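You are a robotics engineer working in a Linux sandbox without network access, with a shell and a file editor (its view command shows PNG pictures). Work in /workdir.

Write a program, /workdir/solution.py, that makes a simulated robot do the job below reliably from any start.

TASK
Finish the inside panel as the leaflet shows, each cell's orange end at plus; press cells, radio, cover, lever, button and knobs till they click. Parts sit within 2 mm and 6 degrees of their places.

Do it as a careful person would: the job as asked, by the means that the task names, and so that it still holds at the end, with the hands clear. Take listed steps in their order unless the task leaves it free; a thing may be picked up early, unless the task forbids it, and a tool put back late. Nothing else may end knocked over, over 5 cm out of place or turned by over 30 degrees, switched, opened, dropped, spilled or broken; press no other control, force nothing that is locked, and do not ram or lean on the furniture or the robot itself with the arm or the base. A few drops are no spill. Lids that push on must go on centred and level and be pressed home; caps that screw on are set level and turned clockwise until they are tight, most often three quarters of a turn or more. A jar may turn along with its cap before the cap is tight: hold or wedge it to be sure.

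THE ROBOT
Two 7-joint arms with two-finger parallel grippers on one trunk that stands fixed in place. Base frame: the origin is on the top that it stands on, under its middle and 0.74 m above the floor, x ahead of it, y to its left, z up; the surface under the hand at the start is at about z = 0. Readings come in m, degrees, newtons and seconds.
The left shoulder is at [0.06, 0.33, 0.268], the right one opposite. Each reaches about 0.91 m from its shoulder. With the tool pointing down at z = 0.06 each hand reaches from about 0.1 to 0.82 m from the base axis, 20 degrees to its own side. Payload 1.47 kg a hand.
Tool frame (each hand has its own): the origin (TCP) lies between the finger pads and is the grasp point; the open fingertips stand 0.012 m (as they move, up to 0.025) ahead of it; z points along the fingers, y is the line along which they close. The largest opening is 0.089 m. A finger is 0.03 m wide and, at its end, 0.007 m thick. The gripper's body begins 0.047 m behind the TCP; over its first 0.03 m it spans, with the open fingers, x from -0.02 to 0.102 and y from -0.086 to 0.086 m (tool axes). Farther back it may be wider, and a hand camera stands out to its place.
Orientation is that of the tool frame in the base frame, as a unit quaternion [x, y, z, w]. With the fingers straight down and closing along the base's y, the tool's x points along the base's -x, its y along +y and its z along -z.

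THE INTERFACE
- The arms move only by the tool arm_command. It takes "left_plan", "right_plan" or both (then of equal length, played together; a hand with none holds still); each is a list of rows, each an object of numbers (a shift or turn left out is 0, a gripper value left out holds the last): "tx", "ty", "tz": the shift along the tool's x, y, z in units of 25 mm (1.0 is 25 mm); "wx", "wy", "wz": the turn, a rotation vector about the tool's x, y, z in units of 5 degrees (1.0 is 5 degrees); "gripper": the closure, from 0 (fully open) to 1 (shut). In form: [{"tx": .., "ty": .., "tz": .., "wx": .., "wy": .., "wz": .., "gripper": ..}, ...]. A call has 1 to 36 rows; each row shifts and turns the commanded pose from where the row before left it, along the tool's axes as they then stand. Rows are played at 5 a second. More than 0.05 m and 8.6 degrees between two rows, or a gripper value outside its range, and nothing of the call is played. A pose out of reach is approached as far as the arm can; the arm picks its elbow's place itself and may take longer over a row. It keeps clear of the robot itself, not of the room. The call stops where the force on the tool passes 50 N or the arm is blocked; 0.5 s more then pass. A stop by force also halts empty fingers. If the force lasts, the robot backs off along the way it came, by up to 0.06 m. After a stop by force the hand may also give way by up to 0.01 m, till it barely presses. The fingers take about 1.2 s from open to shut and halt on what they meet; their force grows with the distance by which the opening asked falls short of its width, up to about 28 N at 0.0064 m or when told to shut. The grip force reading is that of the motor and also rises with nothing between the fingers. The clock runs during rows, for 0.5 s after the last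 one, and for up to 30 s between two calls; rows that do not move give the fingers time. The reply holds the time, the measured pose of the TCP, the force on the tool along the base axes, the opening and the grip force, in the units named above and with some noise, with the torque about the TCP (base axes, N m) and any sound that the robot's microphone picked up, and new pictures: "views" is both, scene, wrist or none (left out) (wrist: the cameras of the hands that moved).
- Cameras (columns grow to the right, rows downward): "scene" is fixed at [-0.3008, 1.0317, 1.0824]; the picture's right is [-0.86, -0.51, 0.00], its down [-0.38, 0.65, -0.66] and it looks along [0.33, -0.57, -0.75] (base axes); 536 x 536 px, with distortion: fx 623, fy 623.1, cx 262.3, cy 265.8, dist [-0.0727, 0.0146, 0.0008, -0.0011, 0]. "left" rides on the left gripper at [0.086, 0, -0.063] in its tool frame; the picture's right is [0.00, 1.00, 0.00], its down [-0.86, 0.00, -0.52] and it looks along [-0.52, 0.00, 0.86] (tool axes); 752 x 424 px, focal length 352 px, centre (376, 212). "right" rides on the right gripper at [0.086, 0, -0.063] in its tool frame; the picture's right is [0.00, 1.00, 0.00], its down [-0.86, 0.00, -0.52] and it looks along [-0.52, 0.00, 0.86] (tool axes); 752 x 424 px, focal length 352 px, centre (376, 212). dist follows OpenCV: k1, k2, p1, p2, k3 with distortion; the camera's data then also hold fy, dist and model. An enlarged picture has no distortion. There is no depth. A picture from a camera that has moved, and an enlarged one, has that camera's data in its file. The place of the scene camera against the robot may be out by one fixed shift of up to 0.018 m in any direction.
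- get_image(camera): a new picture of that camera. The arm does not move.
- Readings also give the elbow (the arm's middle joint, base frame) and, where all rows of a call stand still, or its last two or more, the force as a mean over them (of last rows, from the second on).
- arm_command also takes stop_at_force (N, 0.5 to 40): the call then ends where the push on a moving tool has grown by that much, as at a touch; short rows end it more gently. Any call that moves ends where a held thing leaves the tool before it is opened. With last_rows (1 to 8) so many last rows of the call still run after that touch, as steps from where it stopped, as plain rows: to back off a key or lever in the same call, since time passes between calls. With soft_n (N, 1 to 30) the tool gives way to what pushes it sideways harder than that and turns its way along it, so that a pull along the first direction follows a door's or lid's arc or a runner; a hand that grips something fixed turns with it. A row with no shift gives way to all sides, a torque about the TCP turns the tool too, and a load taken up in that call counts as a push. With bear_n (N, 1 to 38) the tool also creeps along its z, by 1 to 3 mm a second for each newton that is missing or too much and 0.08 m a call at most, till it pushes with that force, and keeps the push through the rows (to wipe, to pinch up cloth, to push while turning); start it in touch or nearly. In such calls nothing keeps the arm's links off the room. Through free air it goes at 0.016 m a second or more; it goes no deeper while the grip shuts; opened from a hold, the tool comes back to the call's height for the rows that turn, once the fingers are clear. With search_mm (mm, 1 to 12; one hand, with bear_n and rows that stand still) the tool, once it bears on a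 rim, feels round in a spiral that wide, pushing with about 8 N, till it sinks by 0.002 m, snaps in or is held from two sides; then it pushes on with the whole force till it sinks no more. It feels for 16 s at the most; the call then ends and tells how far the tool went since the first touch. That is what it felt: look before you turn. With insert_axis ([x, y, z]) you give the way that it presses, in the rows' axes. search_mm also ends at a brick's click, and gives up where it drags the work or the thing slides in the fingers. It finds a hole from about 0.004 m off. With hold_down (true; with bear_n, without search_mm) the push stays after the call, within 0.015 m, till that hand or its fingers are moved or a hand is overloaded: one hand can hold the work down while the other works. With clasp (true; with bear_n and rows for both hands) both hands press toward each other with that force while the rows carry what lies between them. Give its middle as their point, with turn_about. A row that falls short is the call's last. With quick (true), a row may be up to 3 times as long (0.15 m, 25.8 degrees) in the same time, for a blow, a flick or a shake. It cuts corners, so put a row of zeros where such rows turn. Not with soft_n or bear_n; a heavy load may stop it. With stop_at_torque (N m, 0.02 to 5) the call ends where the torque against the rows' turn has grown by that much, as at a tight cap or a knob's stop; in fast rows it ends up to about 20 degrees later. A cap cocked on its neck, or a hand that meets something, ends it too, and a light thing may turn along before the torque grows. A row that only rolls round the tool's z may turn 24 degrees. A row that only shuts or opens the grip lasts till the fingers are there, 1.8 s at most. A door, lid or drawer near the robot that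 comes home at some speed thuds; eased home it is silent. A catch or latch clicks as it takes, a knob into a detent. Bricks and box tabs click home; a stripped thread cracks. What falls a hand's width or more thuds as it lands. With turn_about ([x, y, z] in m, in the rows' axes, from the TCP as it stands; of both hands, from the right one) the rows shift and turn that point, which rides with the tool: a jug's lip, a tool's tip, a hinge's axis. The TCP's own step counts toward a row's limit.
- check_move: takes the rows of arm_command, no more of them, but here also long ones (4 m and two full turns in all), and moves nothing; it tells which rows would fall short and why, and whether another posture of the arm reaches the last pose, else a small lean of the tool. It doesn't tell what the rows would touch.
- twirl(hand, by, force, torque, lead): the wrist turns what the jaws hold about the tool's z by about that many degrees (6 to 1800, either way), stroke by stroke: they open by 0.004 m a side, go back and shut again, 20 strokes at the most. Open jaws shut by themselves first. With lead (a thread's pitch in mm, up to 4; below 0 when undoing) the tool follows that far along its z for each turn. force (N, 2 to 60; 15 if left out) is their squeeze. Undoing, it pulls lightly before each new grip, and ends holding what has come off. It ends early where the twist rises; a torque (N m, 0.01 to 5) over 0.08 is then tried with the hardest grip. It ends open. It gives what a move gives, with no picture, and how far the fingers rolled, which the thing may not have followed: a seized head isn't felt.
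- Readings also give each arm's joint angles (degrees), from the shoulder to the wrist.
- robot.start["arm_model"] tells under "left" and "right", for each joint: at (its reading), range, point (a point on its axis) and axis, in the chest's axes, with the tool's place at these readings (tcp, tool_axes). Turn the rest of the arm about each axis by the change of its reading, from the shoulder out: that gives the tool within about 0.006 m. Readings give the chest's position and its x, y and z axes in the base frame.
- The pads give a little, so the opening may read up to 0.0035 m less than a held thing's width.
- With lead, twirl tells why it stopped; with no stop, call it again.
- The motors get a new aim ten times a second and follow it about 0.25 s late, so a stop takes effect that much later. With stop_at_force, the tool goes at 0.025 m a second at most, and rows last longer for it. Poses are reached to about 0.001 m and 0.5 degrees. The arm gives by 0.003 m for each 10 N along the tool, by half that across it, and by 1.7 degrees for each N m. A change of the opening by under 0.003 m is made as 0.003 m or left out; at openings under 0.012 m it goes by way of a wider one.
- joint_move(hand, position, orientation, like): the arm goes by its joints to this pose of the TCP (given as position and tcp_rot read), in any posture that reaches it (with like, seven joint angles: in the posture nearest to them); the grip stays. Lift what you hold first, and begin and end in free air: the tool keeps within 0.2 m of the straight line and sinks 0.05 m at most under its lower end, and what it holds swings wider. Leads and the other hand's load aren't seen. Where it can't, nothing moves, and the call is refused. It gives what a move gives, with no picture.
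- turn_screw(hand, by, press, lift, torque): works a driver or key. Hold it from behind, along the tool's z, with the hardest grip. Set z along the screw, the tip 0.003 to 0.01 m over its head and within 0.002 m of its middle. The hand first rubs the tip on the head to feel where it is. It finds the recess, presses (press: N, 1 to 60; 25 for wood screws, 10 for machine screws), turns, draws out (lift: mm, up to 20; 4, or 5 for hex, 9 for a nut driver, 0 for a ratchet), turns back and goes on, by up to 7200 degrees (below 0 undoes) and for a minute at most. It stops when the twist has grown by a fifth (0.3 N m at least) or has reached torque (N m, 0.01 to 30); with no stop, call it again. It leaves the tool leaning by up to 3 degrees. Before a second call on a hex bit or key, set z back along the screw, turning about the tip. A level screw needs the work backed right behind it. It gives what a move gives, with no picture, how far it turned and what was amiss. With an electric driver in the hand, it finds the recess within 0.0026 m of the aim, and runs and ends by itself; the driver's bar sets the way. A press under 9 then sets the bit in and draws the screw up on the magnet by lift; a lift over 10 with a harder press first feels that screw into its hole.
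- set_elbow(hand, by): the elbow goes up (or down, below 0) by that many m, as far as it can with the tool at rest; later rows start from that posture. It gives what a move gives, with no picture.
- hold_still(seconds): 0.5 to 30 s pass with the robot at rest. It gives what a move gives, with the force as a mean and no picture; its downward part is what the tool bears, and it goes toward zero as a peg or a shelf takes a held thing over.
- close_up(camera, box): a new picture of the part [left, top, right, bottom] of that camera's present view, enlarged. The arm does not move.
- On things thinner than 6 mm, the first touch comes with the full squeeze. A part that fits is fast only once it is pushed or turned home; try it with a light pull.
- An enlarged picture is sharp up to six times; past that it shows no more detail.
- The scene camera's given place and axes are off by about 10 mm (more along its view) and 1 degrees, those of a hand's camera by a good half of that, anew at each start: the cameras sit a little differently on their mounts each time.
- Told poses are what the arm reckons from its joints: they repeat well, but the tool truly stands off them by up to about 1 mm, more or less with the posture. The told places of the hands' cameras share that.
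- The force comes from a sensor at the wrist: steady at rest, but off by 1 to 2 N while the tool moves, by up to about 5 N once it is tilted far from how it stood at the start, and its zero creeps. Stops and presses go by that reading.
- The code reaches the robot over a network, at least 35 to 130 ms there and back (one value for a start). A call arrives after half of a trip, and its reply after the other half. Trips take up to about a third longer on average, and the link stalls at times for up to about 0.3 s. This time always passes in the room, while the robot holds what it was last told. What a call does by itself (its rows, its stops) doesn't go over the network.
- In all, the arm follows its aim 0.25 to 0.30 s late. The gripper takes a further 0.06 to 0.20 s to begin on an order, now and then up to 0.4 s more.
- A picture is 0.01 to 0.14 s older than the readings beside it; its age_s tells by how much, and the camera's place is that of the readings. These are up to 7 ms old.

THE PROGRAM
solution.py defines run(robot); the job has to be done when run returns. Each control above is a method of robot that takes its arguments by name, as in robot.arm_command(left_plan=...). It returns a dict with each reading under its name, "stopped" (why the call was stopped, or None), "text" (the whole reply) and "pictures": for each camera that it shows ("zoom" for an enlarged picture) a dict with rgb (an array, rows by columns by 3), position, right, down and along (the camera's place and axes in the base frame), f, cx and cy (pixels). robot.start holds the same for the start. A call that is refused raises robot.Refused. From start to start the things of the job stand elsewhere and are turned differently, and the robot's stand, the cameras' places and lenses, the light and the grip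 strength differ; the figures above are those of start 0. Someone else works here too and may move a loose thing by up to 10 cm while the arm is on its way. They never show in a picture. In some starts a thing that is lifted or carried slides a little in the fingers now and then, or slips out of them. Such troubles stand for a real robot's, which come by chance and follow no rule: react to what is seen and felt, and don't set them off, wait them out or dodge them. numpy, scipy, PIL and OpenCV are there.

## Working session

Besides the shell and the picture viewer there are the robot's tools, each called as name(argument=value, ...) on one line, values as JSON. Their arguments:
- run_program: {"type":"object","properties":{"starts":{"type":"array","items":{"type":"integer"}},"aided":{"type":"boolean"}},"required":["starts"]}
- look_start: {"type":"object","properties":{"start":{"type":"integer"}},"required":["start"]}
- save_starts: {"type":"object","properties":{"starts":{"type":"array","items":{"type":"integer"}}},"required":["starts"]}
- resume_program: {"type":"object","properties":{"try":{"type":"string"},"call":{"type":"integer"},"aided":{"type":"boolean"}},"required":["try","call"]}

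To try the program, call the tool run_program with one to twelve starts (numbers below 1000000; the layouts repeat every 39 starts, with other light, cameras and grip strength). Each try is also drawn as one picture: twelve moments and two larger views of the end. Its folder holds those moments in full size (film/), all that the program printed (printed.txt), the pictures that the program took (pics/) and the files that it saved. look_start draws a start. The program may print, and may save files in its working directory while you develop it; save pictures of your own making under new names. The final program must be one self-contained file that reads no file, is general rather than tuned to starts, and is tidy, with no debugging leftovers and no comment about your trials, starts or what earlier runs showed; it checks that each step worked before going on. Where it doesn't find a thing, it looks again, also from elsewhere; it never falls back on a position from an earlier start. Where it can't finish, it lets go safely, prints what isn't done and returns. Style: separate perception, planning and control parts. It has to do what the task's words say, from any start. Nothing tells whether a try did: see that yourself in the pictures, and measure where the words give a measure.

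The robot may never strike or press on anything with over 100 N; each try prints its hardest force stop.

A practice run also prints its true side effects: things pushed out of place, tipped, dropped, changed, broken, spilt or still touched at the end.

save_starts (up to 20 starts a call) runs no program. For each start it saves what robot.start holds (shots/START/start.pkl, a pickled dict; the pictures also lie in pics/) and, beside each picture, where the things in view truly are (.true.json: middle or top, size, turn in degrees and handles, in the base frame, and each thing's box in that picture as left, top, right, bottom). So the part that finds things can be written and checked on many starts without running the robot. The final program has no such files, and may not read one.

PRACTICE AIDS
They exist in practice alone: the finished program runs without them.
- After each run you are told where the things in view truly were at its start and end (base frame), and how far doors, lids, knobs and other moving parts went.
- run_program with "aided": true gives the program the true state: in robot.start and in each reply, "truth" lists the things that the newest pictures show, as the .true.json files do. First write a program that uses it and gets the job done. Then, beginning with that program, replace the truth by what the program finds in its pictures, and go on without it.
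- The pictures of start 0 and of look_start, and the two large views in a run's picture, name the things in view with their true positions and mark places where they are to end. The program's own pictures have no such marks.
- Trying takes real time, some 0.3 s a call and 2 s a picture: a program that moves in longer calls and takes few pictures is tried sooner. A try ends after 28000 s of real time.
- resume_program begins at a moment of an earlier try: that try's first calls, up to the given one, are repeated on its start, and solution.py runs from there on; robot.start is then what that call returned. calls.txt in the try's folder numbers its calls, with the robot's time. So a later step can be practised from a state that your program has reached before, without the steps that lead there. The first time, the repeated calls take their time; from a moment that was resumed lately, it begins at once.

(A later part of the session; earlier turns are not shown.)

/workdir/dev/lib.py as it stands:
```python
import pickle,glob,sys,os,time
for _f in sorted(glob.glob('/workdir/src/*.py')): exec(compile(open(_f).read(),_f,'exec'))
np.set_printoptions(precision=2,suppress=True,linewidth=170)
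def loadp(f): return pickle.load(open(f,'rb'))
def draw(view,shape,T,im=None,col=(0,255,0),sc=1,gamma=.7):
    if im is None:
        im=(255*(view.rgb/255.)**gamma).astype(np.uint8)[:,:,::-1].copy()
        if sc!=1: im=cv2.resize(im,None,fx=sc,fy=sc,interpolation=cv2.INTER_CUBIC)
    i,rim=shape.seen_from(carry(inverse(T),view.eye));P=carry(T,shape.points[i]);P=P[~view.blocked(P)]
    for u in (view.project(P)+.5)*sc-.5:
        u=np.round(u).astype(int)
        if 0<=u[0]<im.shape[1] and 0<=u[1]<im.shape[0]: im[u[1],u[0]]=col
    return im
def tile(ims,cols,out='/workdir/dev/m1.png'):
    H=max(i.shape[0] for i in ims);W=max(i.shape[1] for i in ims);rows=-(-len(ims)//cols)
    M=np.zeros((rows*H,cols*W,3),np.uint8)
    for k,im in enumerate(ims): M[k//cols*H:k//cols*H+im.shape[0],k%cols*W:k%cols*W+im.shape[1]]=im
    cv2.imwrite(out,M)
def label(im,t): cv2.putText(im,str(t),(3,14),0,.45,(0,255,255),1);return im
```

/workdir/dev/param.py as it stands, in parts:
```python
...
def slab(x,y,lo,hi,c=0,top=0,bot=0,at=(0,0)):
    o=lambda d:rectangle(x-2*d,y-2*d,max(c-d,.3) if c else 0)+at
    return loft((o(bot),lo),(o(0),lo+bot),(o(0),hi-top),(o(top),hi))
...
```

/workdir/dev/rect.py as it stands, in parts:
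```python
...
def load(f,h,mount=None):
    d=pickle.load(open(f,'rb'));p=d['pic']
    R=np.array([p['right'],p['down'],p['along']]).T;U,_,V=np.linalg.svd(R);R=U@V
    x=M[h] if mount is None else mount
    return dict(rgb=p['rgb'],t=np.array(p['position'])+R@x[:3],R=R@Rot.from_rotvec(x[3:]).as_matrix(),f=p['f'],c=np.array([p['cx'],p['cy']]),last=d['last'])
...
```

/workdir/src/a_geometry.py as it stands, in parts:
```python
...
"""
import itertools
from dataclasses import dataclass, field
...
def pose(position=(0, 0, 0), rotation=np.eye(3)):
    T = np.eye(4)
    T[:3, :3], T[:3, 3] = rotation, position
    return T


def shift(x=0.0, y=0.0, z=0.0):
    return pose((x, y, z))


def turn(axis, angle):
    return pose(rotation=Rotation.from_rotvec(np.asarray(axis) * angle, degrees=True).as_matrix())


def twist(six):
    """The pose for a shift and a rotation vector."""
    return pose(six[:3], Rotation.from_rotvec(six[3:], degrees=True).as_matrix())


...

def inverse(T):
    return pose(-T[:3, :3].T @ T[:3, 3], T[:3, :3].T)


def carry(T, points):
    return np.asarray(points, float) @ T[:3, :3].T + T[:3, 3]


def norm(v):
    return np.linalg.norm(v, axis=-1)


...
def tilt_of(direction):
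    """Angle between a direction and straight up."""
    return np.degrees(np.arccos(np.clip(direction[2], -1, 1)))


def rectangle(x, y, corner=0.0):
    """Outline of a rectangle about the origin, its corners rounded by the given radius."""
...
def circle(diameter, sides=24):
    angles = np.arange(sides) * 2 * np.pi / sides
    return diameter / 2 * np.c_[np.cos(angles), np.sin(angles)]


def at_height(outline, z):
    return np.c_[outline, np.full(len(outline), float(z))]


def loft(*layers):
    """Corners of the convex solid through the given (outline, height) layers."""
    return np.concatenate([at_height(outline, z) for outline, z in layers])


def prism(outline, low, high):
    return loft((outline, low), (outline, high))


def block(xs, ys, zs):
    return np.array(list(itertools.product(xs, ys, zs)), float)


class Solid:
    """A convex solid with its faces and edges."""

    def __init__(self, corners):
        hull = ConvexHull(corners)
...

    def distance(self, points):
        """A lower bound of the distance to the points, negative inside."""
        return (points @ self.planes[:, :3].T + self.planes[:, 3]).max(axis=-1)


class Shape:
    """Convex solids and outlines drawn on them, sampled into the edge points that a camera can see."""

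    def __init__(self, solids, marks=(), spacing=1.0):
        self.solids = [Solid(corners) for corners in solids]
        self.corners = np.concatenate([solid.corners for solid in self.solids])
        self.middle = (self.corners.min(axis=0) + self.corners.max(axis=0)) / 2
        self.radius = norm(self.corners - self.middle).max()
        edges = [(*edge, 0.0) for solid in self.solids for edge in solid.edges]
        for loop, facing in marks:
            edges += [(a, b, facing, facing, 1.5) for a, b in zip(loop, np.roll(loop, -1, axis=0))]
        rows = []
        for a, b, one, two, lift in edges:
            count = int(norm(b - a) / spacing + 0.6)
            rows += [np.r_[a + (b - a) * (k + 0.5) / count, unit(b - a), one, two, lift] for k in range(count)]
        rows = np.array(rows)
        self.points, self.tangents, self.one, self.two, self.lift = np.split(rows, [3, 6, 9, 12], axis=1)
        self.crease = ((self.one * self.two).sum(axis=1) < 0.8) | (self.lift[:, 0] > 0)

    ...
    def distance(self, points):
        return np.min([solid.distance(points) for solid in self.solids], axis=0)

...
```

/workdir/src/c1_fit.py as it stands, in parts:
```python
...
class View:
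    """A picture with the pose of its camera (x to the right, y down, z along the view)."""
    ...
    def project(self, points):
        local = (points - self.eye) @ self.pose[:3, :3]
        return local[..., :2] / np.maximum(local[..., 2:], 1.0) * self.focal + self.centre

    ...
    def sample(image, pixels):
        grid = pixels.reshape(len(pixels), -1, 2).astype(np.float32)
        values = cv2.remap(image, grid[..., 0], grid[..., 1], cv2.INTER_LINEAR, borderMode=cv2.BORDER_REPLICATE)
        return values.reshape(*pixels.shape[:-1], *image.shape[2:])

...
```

```bash
cd /workdir
python3 - <<'EOF'
s=open('/workdir/src/a_geometry.py').read()
s=s.replace('''def inverse(T):
    return pose(-T[:3, :3].T @ T[:3, 3], T[:3, :3].T)


def carry(T, points):
    return np.asarray(points, float) @ T[:3, :3].T + T[:3, 3]
''','''inverse = np.linalg.inv


def carry(T, points):
    """The points as one pose moves them, or as each of several poses does."""
    points = np.asarray(points, float)
    moved = points @ np.swapaxes(T[..., :3, :3], -1, -2)
    return moved + (T[..., :3, 3] if points.ndim == 1 else T[..., None, :3, 3])
''')
s=s.replace('''    return np.degrees(np.arccos(np.clip(direction[2], -1, 1)))''','''    return np.degrees(np.arccos(np.clip(direction[..., 2], -1, 1)))''')
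s=s.replace('''def prism(outline, low, high):
    return loft((outline, low), (outline, high))

''','''def slab(x, y, low, high, corner=0.0, top=0.0, bottom=0.0, at=(0, 0)):
    """A rectangular solid; top and bottom are the chamfers of its two ends."""
    def outline(inset):
        return rectangle(x - 2 * inset, y - 2 * inset, corner and max(corner - inset, 0.3)) + at
    return loft((outline(bottom), low), (outline(0), low + bottom), (outline(0), high - top), (outline(top), high))


def disc(diameter, low, high, top=0.0, bottom=0.0, sides=24):
    insets = (bottom, low), (0, low + bottom), (0, high - top), (top, high)
    return loft(*[(circle(diameter - 2 * inset, sides), z) for inset, z in insets])

''')
s=s.replace('''def block(xs, ys, zs):
    return np.array(list(itertools.product(xs, ys, zs)), float)
''','''def block(xs, ys, zs):
    return np.array(np.meshgrid(xs, ys, zs), float).reshape(3, -1).T


def lattice(low, high, pitch):
    """Points that fill a box, its faces included."""
    return block(*[np.linspace(a, b, int(np.ceil((b - a) / pitch)) + 1) for a, b in zip(low, high)])
''')
s=s.replace('''    def distance(self, points):
        """A lower bound of the distance to the points, negative inside."""
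        return (points @ self.planes[:, :3].T + self.planes[:, 3]).max(axis=-1)
''','''    def distance(self, points):
        """A lower bound of the distance to the points, negative inside."""
        return (points @ self.planes[:, :3].T + self.planes[:, 3]).max(axis=-1)

    def roof(self, T, places):
        """Height of the solid's top over each place (x, y) when it stands at T; nothing where it isn't."""
        planes = self.planes @ inverse(T)
        slope = np.where(np.abs(planes[:, 2]) < 1e-4, 1e-4, planes[:, 2])
        level = -(places @ planes[:, :2].T + planes[:, 3]) / slope
        top, bottom = level[..., slope > 0].min(axis=-1), level[..., slope < 0].max(axis=-1)
        return np.where(top >= bottom, top, 0.0)
''')
s=s.replace('''        self.middle = (self.corners.min(axis=0) + self.corners.max(axis=0)) / 2
''','''        self.low, self.high = self.corners.min(axis=0), self.corners.max(axis=0)
        self.middle = (self.low + self.high) / 2
''')
open('/workdir/src/a_geometry.py','w').write(s)
EOF
cat > src/b1_hand.py <<'EOF'
# ======================================================================================
# Models: the hand
# ======================================================================================

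FULL_GAP = 88.8
CAMERA = pose((86.2, 0, -62.9), Rotation.from_euler('zy', (90, -31.05), degrees=True).as_matrix())
FOCAL, PICTURE = 351.5, np.array([752, 424])
DOWN = turn(Y, 180)


def tip_reach(gap):
    """How far the fingertips stand ahead of the TCP; the linkage swings them on a circle."""
    return np.sqrt(55.0 ** 2 - (gap / 2 - 9.0) ** 2) - 30.0


def finger_shape(gap, ends_only=False):
    """Both fingers in the tool frame."""
    tip, solids = tip_reach(gap), []
    for side in (1, -1):
        for plate in (slab(32, 40, 2, 7, corner=4), slab(30, 38, 0, 2, corner=3)):
            solids.append(np.c_[plate[:, 0], side * (gap / 2 + plate[:, 2]), tip - 20 + plate[:, 1]])
        if not ends_only:
            solids.append(block((-8, 8), side * (gap / 2 + np.array([7, 13.5])), (tip - 50, tip - 7)))
            solids.append(block((-14, 14), side * (gap / 2 + np.array([2, 18])), (tip - 70, tip - 40)))
    return Shape(solids, spacing=0.7)


def hand_boxes(gap, opened):
    """Boxes (low, high) that hold the hand while it opens from one gap to another: the fingers, then the rest."""
    inner, outer, tip = gap / 2, opened / 2, max(tip_reach(gap), tip_reach(opened))
    fingers = np.array([[(-16, inner, tip - 42), (16, outer + 7, tip - 1.2)],
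                        [(-13.5, inner, tip - 3), (13.5, outer + 7, tip)],
                        [(-8, inner + 7, tip - 42), (8, outer + 13.5, tip - 6.5)]])
    links = np.array([[(-16, inner, -50), (16, outer + 20, tip - 40)], [(-10, 20, -92), (10, outer + 42, -44)]])
    body = np.array([[(-24, -50, -85), (26, 50, -47)], [(-38, -50, -160), (38, 50, -85)],
                     [(-58, -18, -122), (-38, 18, -84)], [(38, -8, -130), (80, 8, -85)],
                     [(73, -16, -102), (112, 16, -62)]])
    return [np.concatenate([boxes, np.sort(boxes * [1, -1, 1], axis=1), *more])
            for boxes, more in ((fingers, []), (links, [body]))]


@functools.cache
def hand_skin(gap, opened):
    """Points on the faces of the hand's boxes: those of the fingers, and those of the rest."""
    skins = []
    for boxes, pitch in zip(hand_boxes(gap, opened), (3.0, 12.0)):
        points = [(lattice(low, high, pitch), low, high) for low, high in boxes]
        skins.append(np.concatenate([p[((p == low) | (p == high)).any(axis=1)] for p, low, high in points]))
    return skins


def box_distance(boxes, points):
    """Distance from the nearest of the points (..., n, 3) to the nearest box."""
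    points = points[..., None, :]
    outside = np.maximum(np.maximum(boxes[:, 0] - points, points - boxes[:, 1]), 0)
    return np.sqrt((outside ** 2).sum(axis=-1).min(axis=(-1, -2)))
EOF
sed -i 's/^import itertools/import functools\nimport itertools/' src/a_geometry.py
OMP_NUM_THREADS=1 python3 -c "
exec(open('/workdir/dev/lib.py').read())
print(CAMERA.round(4).tolist());print([len(s) for s in hand_skin(10,20)])"; grep -n "prism" src/*.py dev/*.py
```

```text
[[0.0, -0.8567, -0.5158, 86.2], [1.0, 0.0, 0.0, 0.0], [0.0, -0.5158, 0.8567, -62.9], [0.0, 0.0, 0.0, 1.0]]
[1800, 978]
```

```bash
cd /workdir; cat > dev/ortho.py <<'EOF'
def ortho(view,T,xs,ys,sc=3,gamma=.7,grid=10):
    """picture of the plane z=0 of T; right=+x, up=+y"""
    u=np.arange(xs[0],xs[1],1/sc);w=np.arange(ys[1],ys[0],-1/sc)
    P=np.stack([*np.meshgrid(u,w),np.zeros((len(w),len(u)))],-1)
    im=View.sample(view.rgb,view.project(carry(T,P.reshape(-1,3))).reshape(len(w),len(u),2))
    im=(255*(im/255.)**gamma).astype(np.uint8)[:,:,::-1].copy();o=im.copy()
    if grid:
        for x in range(int(np.ceil(xs[0]/grid))*grid,int(xs[1]),grid):
            c=int((x-xs[0])*sc);cv2.line(o,(c,0),(c,len(w)),(0,255,0) if x%(5*grid) else (0,0,255),1)
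            if x%(2*grid)==0: cv2.putText(im,str(x),(c+1,12),0,.38,(0,255,255),1)
        for y in range(int(np.ceil(ys[0]/grid))*grid,int(ys[1]),grid):
            c=int((ys[1]-y)*sc);cv2.line(o,(0,c),(len(u),c),(0,255,0) if y%(5*grid) else (0,0,255),1)
            if y%(2*grid)==0: cv2.putText(im,str(y),(1,c-1),0,.38,(0,255,255),1)
    return cv2.addWeighted(im,.78,o,.22,0)
EOF
cat > /tmp/t.py <<'EOF'
exec(open('/workdir/dev/lib.py').read());exec(open('/workdir/dev/ortho.py').read())
import json
MT={h:twist(np.r_[x[:3]*1000,np.degrees(x[3:])]) for h,x in loadp('/workdir/dev/mount0.pkl').items()}
for n in (0,2,4,6):
  for t in json.load(open(f'shots/{n}/pics/000_scene.true.json'))['things']:
    if 'board' in t['name'] or 'leaflet' in t['name'] or 'housing' in t['name'] or 'spindle' in t['name']: print(n,{k:v for k,v in t.items() if k!='box'})
B=shift(118,511,5)@turn(Z,-96+90)
ims=[ortho(View(loadp('runs/008_start0/board.pkl')['pic'],MT['left']),B,(-90,90),(-125,125)),
 ortho(View(loadp('runs/005_start0/board_0.pkl')['pic'],MT['left']),B,(-90,90),(-125,125)),
 ortho(View(loadp('runs/005_start0/board_1.pkl')['pic'],MT['left']),B,(-90,90),(-125,125))]
ims+=[ortho(View(loadp(f'runs/005_start0/{n}.pkl')['pic'],MT['right']),shift(220,200+y,8),(-90,90),(-125,125)) for n,y in(('hous0_1',-100),('hous3_0',100),('hous3_1',100))]
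tile(ims,3)
EOF
OMP_NUM_THREADS=1 python3 /tmp/t.py
```

```text
0 {'name': 'lever spindle', 'centre': [0.092, 0.589, 0.025], 'size': [0.008, 0.008, 0.04], 'yaw': -96.0, 'tilt': 0, 'foot_top_z': [0.005, 0.045]}
0 {'name': 'inside panel leaflet', 'centre': [0.547, 0.148, 0.133], 'size': [0.42, 0.193, 0.265], 'yaw': -95.0, 'tilt': 0, 'foot_top_z': [0.0, 0.265]}
0 {'name': 'inside panel housing', 'centre': [0.22, 0.2, 0.022], 'size': [0.335, 0.07, 0.027], 'yaw': -90.0, 'tilt': 0, 'foot_top_z': [0.008, 0.035]}
0 {'name': 'lever parts board', 'centre': [0.118, 0.511, 0.013], 'size': [0.22, 0.14, 0.027], 'yaw': -96.0, 'tilt': 0, 'foot_top_z': [0.0, 0.027]}
2 {'name': 'lever spindle', 'centre': [0.126, 0.62, 0.025], 'size': [0.008, 0.008, 0.04], 'yaw': -67.0, 'tilt': 0, 'foot_top_z': [0.005, 0.045]}
2 {'name': 'lever parts board', 'centre': [0.188, 0.565, 0.013], 'size': [0.22, 0.14, 0.027], 'yaw': -67.0, 'tilt': 0, 'foot_top_z': [0.0, 0.027]}
2 {'name': 'inside panel leaflet', 'centre': [0.599, 0.272, 0.133], 'size': [0.42, 0.193, 0.265], 'yaw': -86.0, 'tilt': 0, 'foot_top_z': [0.0, 0.265]}
2 {'name': 'cell board', 'centre': [0.274, -0.091, 0.005], 'size': [0.19, 0.07, 0.01], 'yaw': -103.0, 'tilt': 0, 'foot_top_z': [0.0, 0.01]}
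2 {'name': 'inside panel housing', 'centre': [0.27, 0.25, 0.022], 'size': [0.335, 0.07, 0.027], 'yaw': -90.0, 'tilt': 0, 'foot_top_z': [0.008, 0.035]}
4 {'name': 'lever spindle', 'centre': [0.2, 0.2, 0.025], 'size': [0.008, 0.008, 0.04], 'yaw': -90.0, 'tilt': 0, 'foot_top_z': [0.005, 0.045]}
4 {'name': 'inside panel leaflet', 'centre': [0.492, -0.175, 0.133], 'size': [0.42, 0.193, 0.265], 'yaw': -95.0, 'tilt': 0, 'foot_top_z': [0.0, 0.265]}
4 {'name': 'inside panel housing', 'centre': [0.22, -0.2, 0.022], 'size': [0.335, 0.07, 0.027], 'yaw': -90.0, 'tilt': 0, 'foot_top_z': [0.008, 0.035]}
4 {'name': 'cell board', 'centre': [0.096, -0.533, 0.005], 'size': [0.19, 0.07, 0.01], 'yaw': -108.0, 'tilt': 0, 'foot_top_z': [0.0, 0.01]}
4 {'name': 'lever parts board', 'centre': [0.235, 0.125, 0.013], 'size': [0.22, 0.14, 0.027], 'yaw': -90.0, 'tilt': 0, 'foot_top_z': [0.0, 0.027]}
6 {'name': 'lever spindle', 'centre': [0.25, 0.3, 0.025], 'size': [0.008, 0.008, 0.04], 'yaw': -90.0, 'tilt': 0, 'foot_top_z': [0.005, 0.045]}
6 {'name': 'inside panel housing', 'centre': [0.27, -0.1, 0.022], 'size': [0.335, 0.07, 0.027], 'yaw': -90.0, 'tilt': 0, 'foot_top_z': [0.008, 0.035]}
6 {'name': 'lever parts board', 'centre': [0.285, 0.225, 0.013], 'size': [0.22, 0.14, 0.027], 'yaw': -90.0, 'tilt': 0, 'foot_top_z': [0.0, 0.027]}
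6 {'name': 'inside panel leaflet', 'centre': [0.599, -0.175, 0.133], 'size': [0.42, 0.193, 0.265], 'yaw': -87.0, 'tilt': 0, 'foot_top_z': [0.0, 0.265]}
6 {'name': 'cell board', 'centre': [0.193, -0.399, 0.005], 'size': [0.19, 0.07, 0.01], 'yaw': -97.0, 'tilt': 0, 'foot_top_z': [0.0, 0.01]}
```

View /workdir/dev/m1.png

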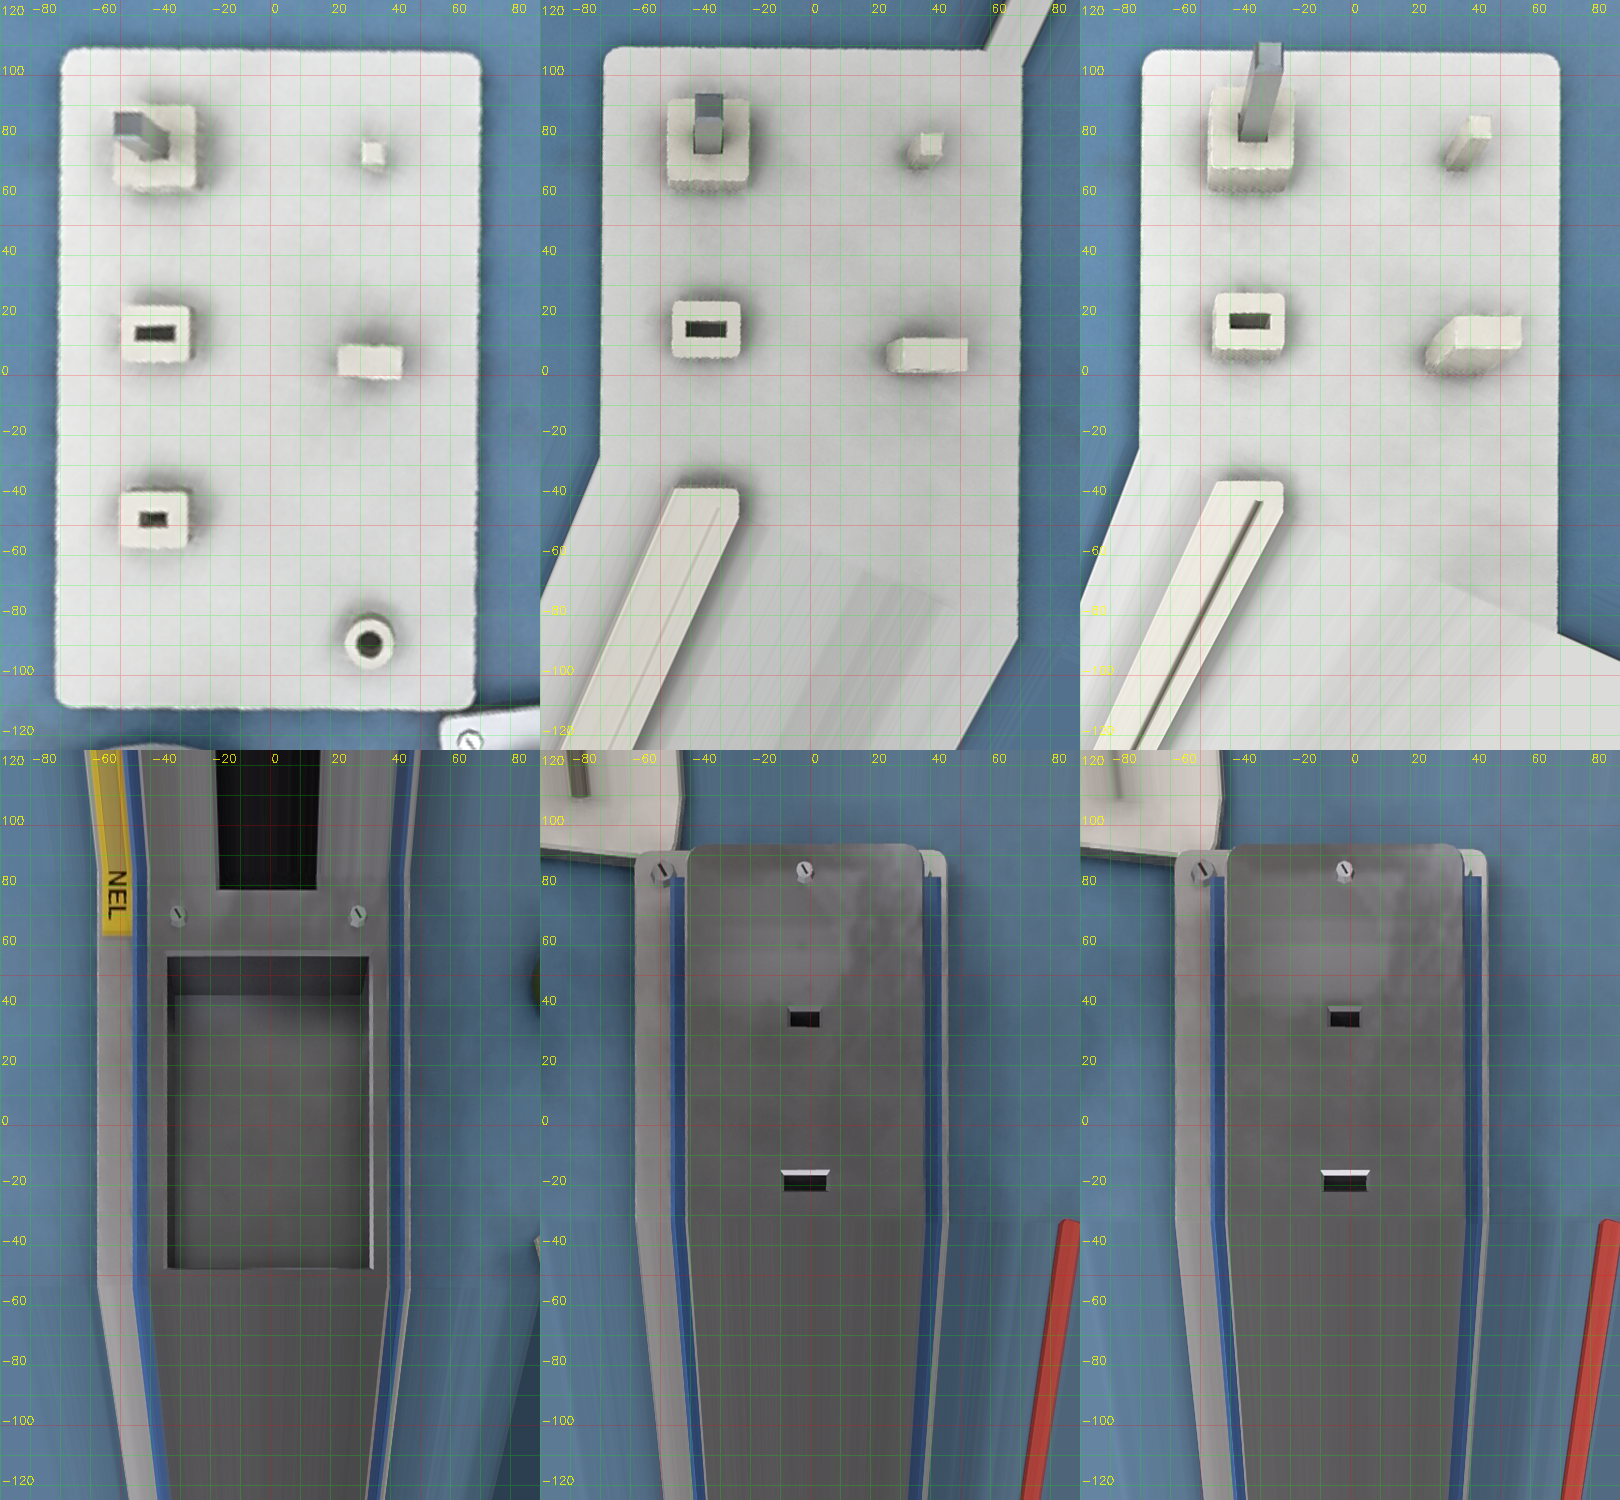

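```bash
cd /workdir; cat > src/b2_parts.py <<'EOF'
# ======================================================================================
# Models: the parts, the housing and the furniture
#
# A part's frame has its origin at the foot of the axis along which it goes in, and is parallel to the
# housing's frame once the part is home. That lies in the middle of the housing's top, y toward the knobs.
# ======================================================================================

@dataclass
class Pinch:
    """Two opposite faces that the pads can take: a frame between them with its y across, and their half sizes."""
    frame: np.ndarray
    width: float
    half: tuple
    cost: float = 0.0


def pinch(across, at, width, half, cost=0.0):
    lie = {'x': turn(Z, 90), 'y': np.eye(4), 'z': turn(X, 90)}[across]
    return [Pinch(shift(*at) @ lie, width, half, cost)]


def round_pinches(diameter, low, high, cost=0.0, lie=np.eye(4)):
    return [Pinch(lie @ shift(z=(low + high) / 2) @ turn(Z, angle), diameter, (0, (high - low) / 2), cost)
            for angle in range(0, 180, 15)]


@dataclass(eq=False)
class Kind:
    name: str
    shape: Shape
    pinches: list
    order: int                  # in how many positions about its axis it looks the same
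    seats: list                 # where it ends in the housing's frame
    lead: float                 # how far above its seat it first meets its socket
    loose: float = 0.0          # how far above its seat the fingers may let it go
    clicks: bool = True
    axis: np.ndarray = field(default_factory=lambda: Z)

    @property
    def turns(self):
        return np.array([turn(self.axis, 360 * k / self.order) for k in range(self.order)])

    @functools.cached_property
    def filling(self):
        points = lattice(self.shape.low + 0.3, self.shape.high - 0.3, max(1.2, self.shape.radius / 22))
        return points[self.shape.distance(points) < 0]


def mark(outline, z, at=(0, 0)):
    return at_height(outline + at, z), Z


def carrier_shape():
    solids = [slab(58, 90, 0, 3, bottom=0.8)] + [slab(3, 90, 2.8, 20.5, top=0.6, at=(x, 0)) for x in (27.5, -27.5)]
    solids += [slab(24, 3, 2.8, 8.5, top=0.7, at=(0, y + side)) for y in CELL_ROWS for side in (9, -9)]
    return Shape(solids, [mark(rectangle(3, 6.6), 3.3, (-18, y)) for y in CELL_ROWS], spacing=0.8)


def knob_kind(name, blade, diameter, shoulder, y):
    shape = Shape([slab(blade, 4, 0, 9.5, bottom=0.6), disc(diameter, 9, shoulder, top=1, bottom=0.8),
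                   slab(diameter - 0.4, 8.2, shoulder - 0.5, 26, corner=2.2, top=1)], spacing=0.5)
    fin = (0, 0, (shoulder + 25) / 2), (25 - shoulder) / 2
    pinches = (pinch('y', fin[0], 8.2, (diameter / 2 - 2.5, fin[1]))
               + pinch('x', fin[0], diameter - 0.4, (2, fin[1]), cost=3)
               + pinch('y', (0, 0, 5), 4, (blade / 2, 4), cost=2) + pinch('x', (0, 0, 5), blade, (2, 4), cost=2)
               + round_pinches(diameter, 9.8, shoulder - 1, cost=2))
    return Kind(name, shape, pinches, 2, [shift(0, y, -9)], lead=9, loose=2)


CELL_ROWS = (32.25, 10.75, -10.75, -32.25)
POCKET, HUB = -110.0, 12.0
LYING = turn(Y, 90)

RADIO = Kind(
    'radio', Shape([slab(28, 10, 0, 25, bottom=0.8)], spacing=0.5),
    pinch('y', (0, 0, 13), 10, (14, 12)) + pinch('x', (0, 0, 13), 28, (5, 12), cost=0.5)
    + pinch('z', (0, 0, 12.5), 25, (13, 4.2), cost=1),
    2, [shift(0, -40, -14)], lead=14)
CARRIER = Kind(
    'carrier', carrier_shape(),
    pinch('x', (0, 0, 10.5), 58, (45, 9.5))
    + pinch('x', (27.5, 0, 14), 3, (45, 6), cost=3) + pinch('x', (-27.5, 0, 14), 3, (45, 6), cost=3),
    1, [shift(0, POCKET, -15)], lead=15, loose=2, clicks=False)
CELL = Kind(
    'cell', Shape([carry(LYING, solid) for solid in (disc(14.26, -25, 10, bottom=0.7), disc(14.26, 10, 24.1, top=0.7),
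                                                     disc(5, 21, 25, sides=12))], spacing=0.6),
    round_pinches(14.26, -24, 23, lie=LYING),
    24, [shift(0, POCKET + y, -4.9) for y in CELL_ROWS], lead=17, loose=5, axis=X)
COVER = Kind(
    'cover', Shape([slab(66, 100, 0, 9, corner=5, top=1), slab(32, 12, 8.5, 17.7, corner=2, top=0.8)], spacing=0.8),
    pinch('y', (0, 0, 13), 12, (14, 4)) + pinch('x', (0, 0, 13), 32, (4, 4), cost=1)
    + pinch('x', (0, 0, 4), 66, (45, 4), cost=1),
    2, [shift(0, POCKET, 0)], lead=6)
CASSETTE = Kind(
    'cassette', Shape([disc(32, 0, 9.9, top=0.2, bottom=0.5), slab(40, 6, 0, 9.9), disc(22, 9.5, 18, top=1)],
                      [mark(rectangle(10.35, 10.35), 18), mark(rectangle(8.5, 8.5), 17)], spacing=0.5),
    round_pinches(22, 10, 17) + round_pinches(32, 0.5, 9.7, cost=1),
    2, [shift(0, HUB, -10)], lead=10, clicks=False)
SPINDLE = Kind(
    'spindle', Shape([slab(8, 8, 0, 40, top=0.8, bottom=0.8)], spacing=0.5),
    pinch('x', (0, 0, 20), 8, (4, 19)) + pinch('y', (0, 0, 20), 8, (4, 19)),
    4, [shift(0, HUB, -18)], lead=26, clicks=False)
LEVER = Kind(
    'lever', Shape([disc(24, 0, 22.5, bottom=0.8), slab(35, 94, 22, 31, corner=5, top=1, bottom=1, at=(0, -25))],
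                   [mark(circle(10.4, 12), 31), mark(circle(8.4, 12), 30)], spacing=0.7),
    pinch('x', (0, 0, 26.5), 35, (17, 3.5)) + pinch('x', (0, -42, 26.5), 35, (25, 3.5), cost=0.5)
    + pinch('z', (0, -44, 26.5), 9, (16.5, 27), cost=1) + round_pinches(24, 1, 22, cost=2),
    1, [shift(0, HUB, 8)], lead=14)
BUTTON = Kind(
    'button', Shape([disc(7.8, 0, 7.5, bottom=0.6, sides=16), disc(20, 7, 14.5, top=1.5, bottom=0.6)], spacing=0.5),
    round_pinches(20, 7.6, 13) + round_pinches(7.8, 0.6, 7, cost=1) + pinch('z', (0, 0, 7.25), 14.5, (2.4, 2.4), cost=2),
    24, [shift(0, HUB, 32)], lead=7)
RED_KNOB = knob_kind('privacy knob', 8, 23, 13, 115.5)
BLACK_KNOB = knob_kind('thumb knob', 12, 27, 14, 68)

STEPS = (RADIO, CARRIER, CELL, COVER, CASSETTE, SPINDLE, LEVER, BUTTON, RED_KNOB, BLACK_KNOB)


def housing_shape():
    marks = [mark(circle(4.5, 12), 0.5, at) for at in ((26, -53.8), (-26, -53.8), (0, 157.5))]
    marks.append(mark(circle(5, 12), 0, (26, -18)))
    for wider, z in ((2, 0), (0, -1)):
        for across, along, y in ((58.4, 90.4, POCKET), (28.2, 10.2, -40), (12.3, 4.3, 68), (8.3, 4.3, 115.5)):
            marks.append(mark(rectangle(across + wider, along + wider), z, (0, y)))
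        half = circle(32.9 + wider, 32)[1:16:2]
        notch = np.array([40.4 + wider, 6.4 + wider]) / 2
        half[[0, -1], 1] = notch[1]
        half = np.r_[[notch], half, [notch * [-1, 1]]]
        marks.append(mark(np.r_[half, -half], z, (0, HUB)))
    return Shape([slab(70, 335, -26, 0, corner=7.5, top=1, at=(0, -1))], marks, spacing=0.8)


HOUSING = housing_shape()
HOUSING_TOP = 34.7
FIXTURE = Shape([block((-59, 47), (-192, 192), (-35, -22)), block((-42, 42), (-175, 175), (-26, -10))], spacing=4)
PARTS_BOARD = Shape([slab(140, 220, 0, 5, corner=6), slab(26, 26, 5, 18, at=(-35, 75)),
                     slab(22, 18, 5, 15, at=(-35, 15)), slab(22, 18, 5, 15, at=(-35, -45)),
                     slab(7.6, 7.6, 5, 20, at=(35, 73)), slab(20, 9, 5, 27, at=(35, 5)),
                     disc(16, 5, 13, sides=12) + (35, -88, 0)], spacing=2)
CELL_BOARD = Shape([slab(70, 190, 0, 5, corner=5)] + [slab(28, 3, 5, 10, at=(0, 48 * k + side))
                                                      for k in (-1.5, -0.5, 0.5, 1.5) for side in (9, -9)], spacing=2)
BOARD_TOP = 5.0
EASEL = Shape([np.r_[block((-97, 97), (-210, 210), (0, 12)), block((40, 97), (-210, 210), (265,))]], spacing=5)
MAST = Shape([disc(112, 0, 60) + (-8, 0, 0), block((-140, 75), (-40, 40), (60, 102)),
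              loft((circle(44, 8) + (-5, 0), 100), (circle(44, 8) + (-200, 0), 1000))], spacing=20)
ARM_FOOT = Shape([disc(130, 0, 12), disc(96, 0, 200), block((-95, -40), (-30, 30), (0, 55))], spacing=20)
EOF
cat > src/d1_grips.py <<'EOF'
# ======================================================================================
# Planning: the ways to hold a part
# ======================================================================================

@dataclass
class Grip:
    tool: np.ndarray            # the tool's pose in the part's frame
    width: float
    cost: float
    opened: float = 0.0         # the gap with which the fingers come and go


def grips_on(pinch, body, hub):
    """Every way in which the pads cover enough of the pinch's faces while the hand stays off the body."""
    faces = lattice((-pinch.half[0], 0, -pinch.half[1]), (pinch.half[0], 0, pinch.half[1]), 1.5)
    body, hub = carry(inverse(pinch.frame), body), carry(inverse(pinch.frame), hub)
    beside = np.abs(body[:, 1]) - pinch.width / 2
    for angle in range(0, 360, 15):
        lean = turn(Y, angle)
        face, solid = faces @ lean[:3, :3], body @ lean[:3, :3]
        side = np.abs(face[:, 0]).max() + 16
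        for aside in [0.0] + [sign * (side - inside) for inside in (7, 12, 20) for sign in (1, -1) if side > inside + 4]:
            inset = 15 - np.abs(face[:, 0] - aside)
            under = np.abs(solid[:, 0] - aside) < 17
            in_plate, in_bar = under & (beside > 0.3) & (beside < 11), under & (beside > 7) & (beside < 18)
            deepest = min(solid[in_plate, 2].min(initial=99) - 0.8, solid[in_bar, 2].min(initial=99) + 5,
                          solid[:, 2].min() + 45)
            if inset.max() < 2:
                continue
            first = face[inset >= 2, 2].min()
            for tip in first + np.array([3.0, 4.2, 5.5, 7, 9, 12, 16, 22]):
                covered = np.minimum(inset, tip - 1 - face[:, 2])
                patch = face[covered >= 0]
                span = norm(np.ptp(patch, axis=0))
                if tip > deepest or span < 2:
                    continue
                arm = norm((patch.mean(axis=0) - hub @ lean[:3, :3])[[0, 2]])
                cost = pinch.cost + 9 / min(covered.max(), 8) + 8 / min(span, 20) + 0.06 * arm + 0.06 * abs(aside)
                tool = pinch.frame @ lean @ shift(aside, 0, tip - tip_reach(pinch.width))
                yield Grip(tool, pinch.width, cost)
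                yield Grip(tool @ turn(Z, 180), pinch.width, cost)


@functools.cache
def grips_of(kind):
    body = np.r_[kind.filling, kind.shape.points[::3]]
    hub = kind.filling.mean(axis=0) * (1 if kind is CELL else Z)
    return [grip for pinch in kind.pinches for grip in grips_on(pinch, body, hub)]
EOF
cat > /tmp/t.py <<'EOF'
exec(open('/workdir/dev/lib.py').read())
for k in STEPS:
    t=time.time();G=grips_of(k);G=sorted(G,key=lambda g:g.cost)
    top=[g for g in G if g.tool[2,2]<-.99]
    print(k.name,len(k.filling),len(G),round(time.time()-t,1),[(g.width,round(g.cost,1),g.tool[:3,3].round(1).tolist(),round(g.tool[2,3]-tip_reach(g.width),1)) for g in top[:6:2]])
EOF
OMP_NUM_THREADS=1 python3 /tmp/t.py
```

```text
radio 4690 7680 0.4 [(10, np.float64(1.7), [-0.0, 0.0, 27.9], np.float64(3.0)), (10, np.float64(1.9), [-0.0, 0.0, 33.9], np.float64(9.0)), (10, np.float64(2.0), [-0.0, 0.0, 37.9], np.float64(13.0))]
carrier 3134 3586 0.3 [(58, np.float64(1.8), [-0.0, -0.0, 19.2], np.float64(-2.0)), (58, np.float64(1.9), [-0.0, -0.0, 25.2], np.float64(4.0)), (58, np.float64(2.1), [-0.0, -0.0, 29.2], np.float64(8.0))]
cell 5083 26784 1.1 [(14.26, np.float64(1.5), [-0.5, 0.0, 13.0], np.float64(-12.0)), (14.26, np.float64(1.5), [-0.5, 0.0, 9.0], np.float64(-16.0)), (14.26, np.float64(1.5), [-0.5, 0.0, 3.0], np.float64(-22.0))]
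cover 4248 2466 0.2 [(12, np.float64(2.5), [-0.0, 0.0, 34.9], np.float64(10.0)), (66, np.float64(2.5), [-0.0, -0.0, 18.5], np.float64(-1.0)), (66, np.float64(2.6), [-0.0, -0.0, 15.5], np.float64(-4.0))]
cassette 7356 12596 1.1 [(32, np.float64(3.1), [-0.0, 0.0, 22.3], np.float64(-2.3)), (32, np.float64(3.1), [-0.0, 0.0, 18.3], np.float64(-6.3)), (32, np.float64(3.1), [-0.0, 0.0, 12.3], np.float64(-12.3))]
spindle 2120 5200 0.2 [(8, np.float64(2.1), [-0.0, -0.0, 41.8], np.float64(17.0)), (8, np.float64(2.1), [-0.0, 0.0, 41.8], np.float64(17.0)), (8, np.float64(2.3), [-0.0, -0.0, 47.8], np.float64(23.0))]
lever 3972 10144 0.8 [(35, np.float64(1.7), [-0.0, -0.0, 42.3], np.float64(18.0)), (35, np.float64(1.7), [-0.0, -0.0, 38.3], np.float64(14.0)), (35, np.float64(1.7), [-0.0, -0.0, 32.3], np.float64(8.0))]
button 1796 23232 1.2 [(20, np.float64(2.6), [-0.0, 0.0, 29.0], np.float64(4.0)), (20, np.float64(2.6), [-0.0, 0.0, 26.0], np.float64(1.0)), (20, np.float64(2.6), [-0.0, 0.0, 22.0], np.float64(-3.0))]
privacy knob 2440 24608 1.0 [(8.2, np.float64(1.9), [-0.0, 0.0, 40.8], np.float64(16.0)), (8.2, np.float64(2.2), [-5.0, 0.0, 40.8], np.float64(16.0)), (8.2, np.float64(2.2), [5.0, 0.0, 40.8], np.float64(16.0))]
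thumb knob 3407 24548 1.0 [(8.2, np.float64(1.9), [-0.0, 0.0, 40.8], np.float64(16.0)), (8.2, np.float64(2.3), [-0.0, 0.0, 42.8], np.float64(18.0)), (8.2, np.float64(2.4), [-7.0, 0.0, 40.8], np.float64(16.0))]
```

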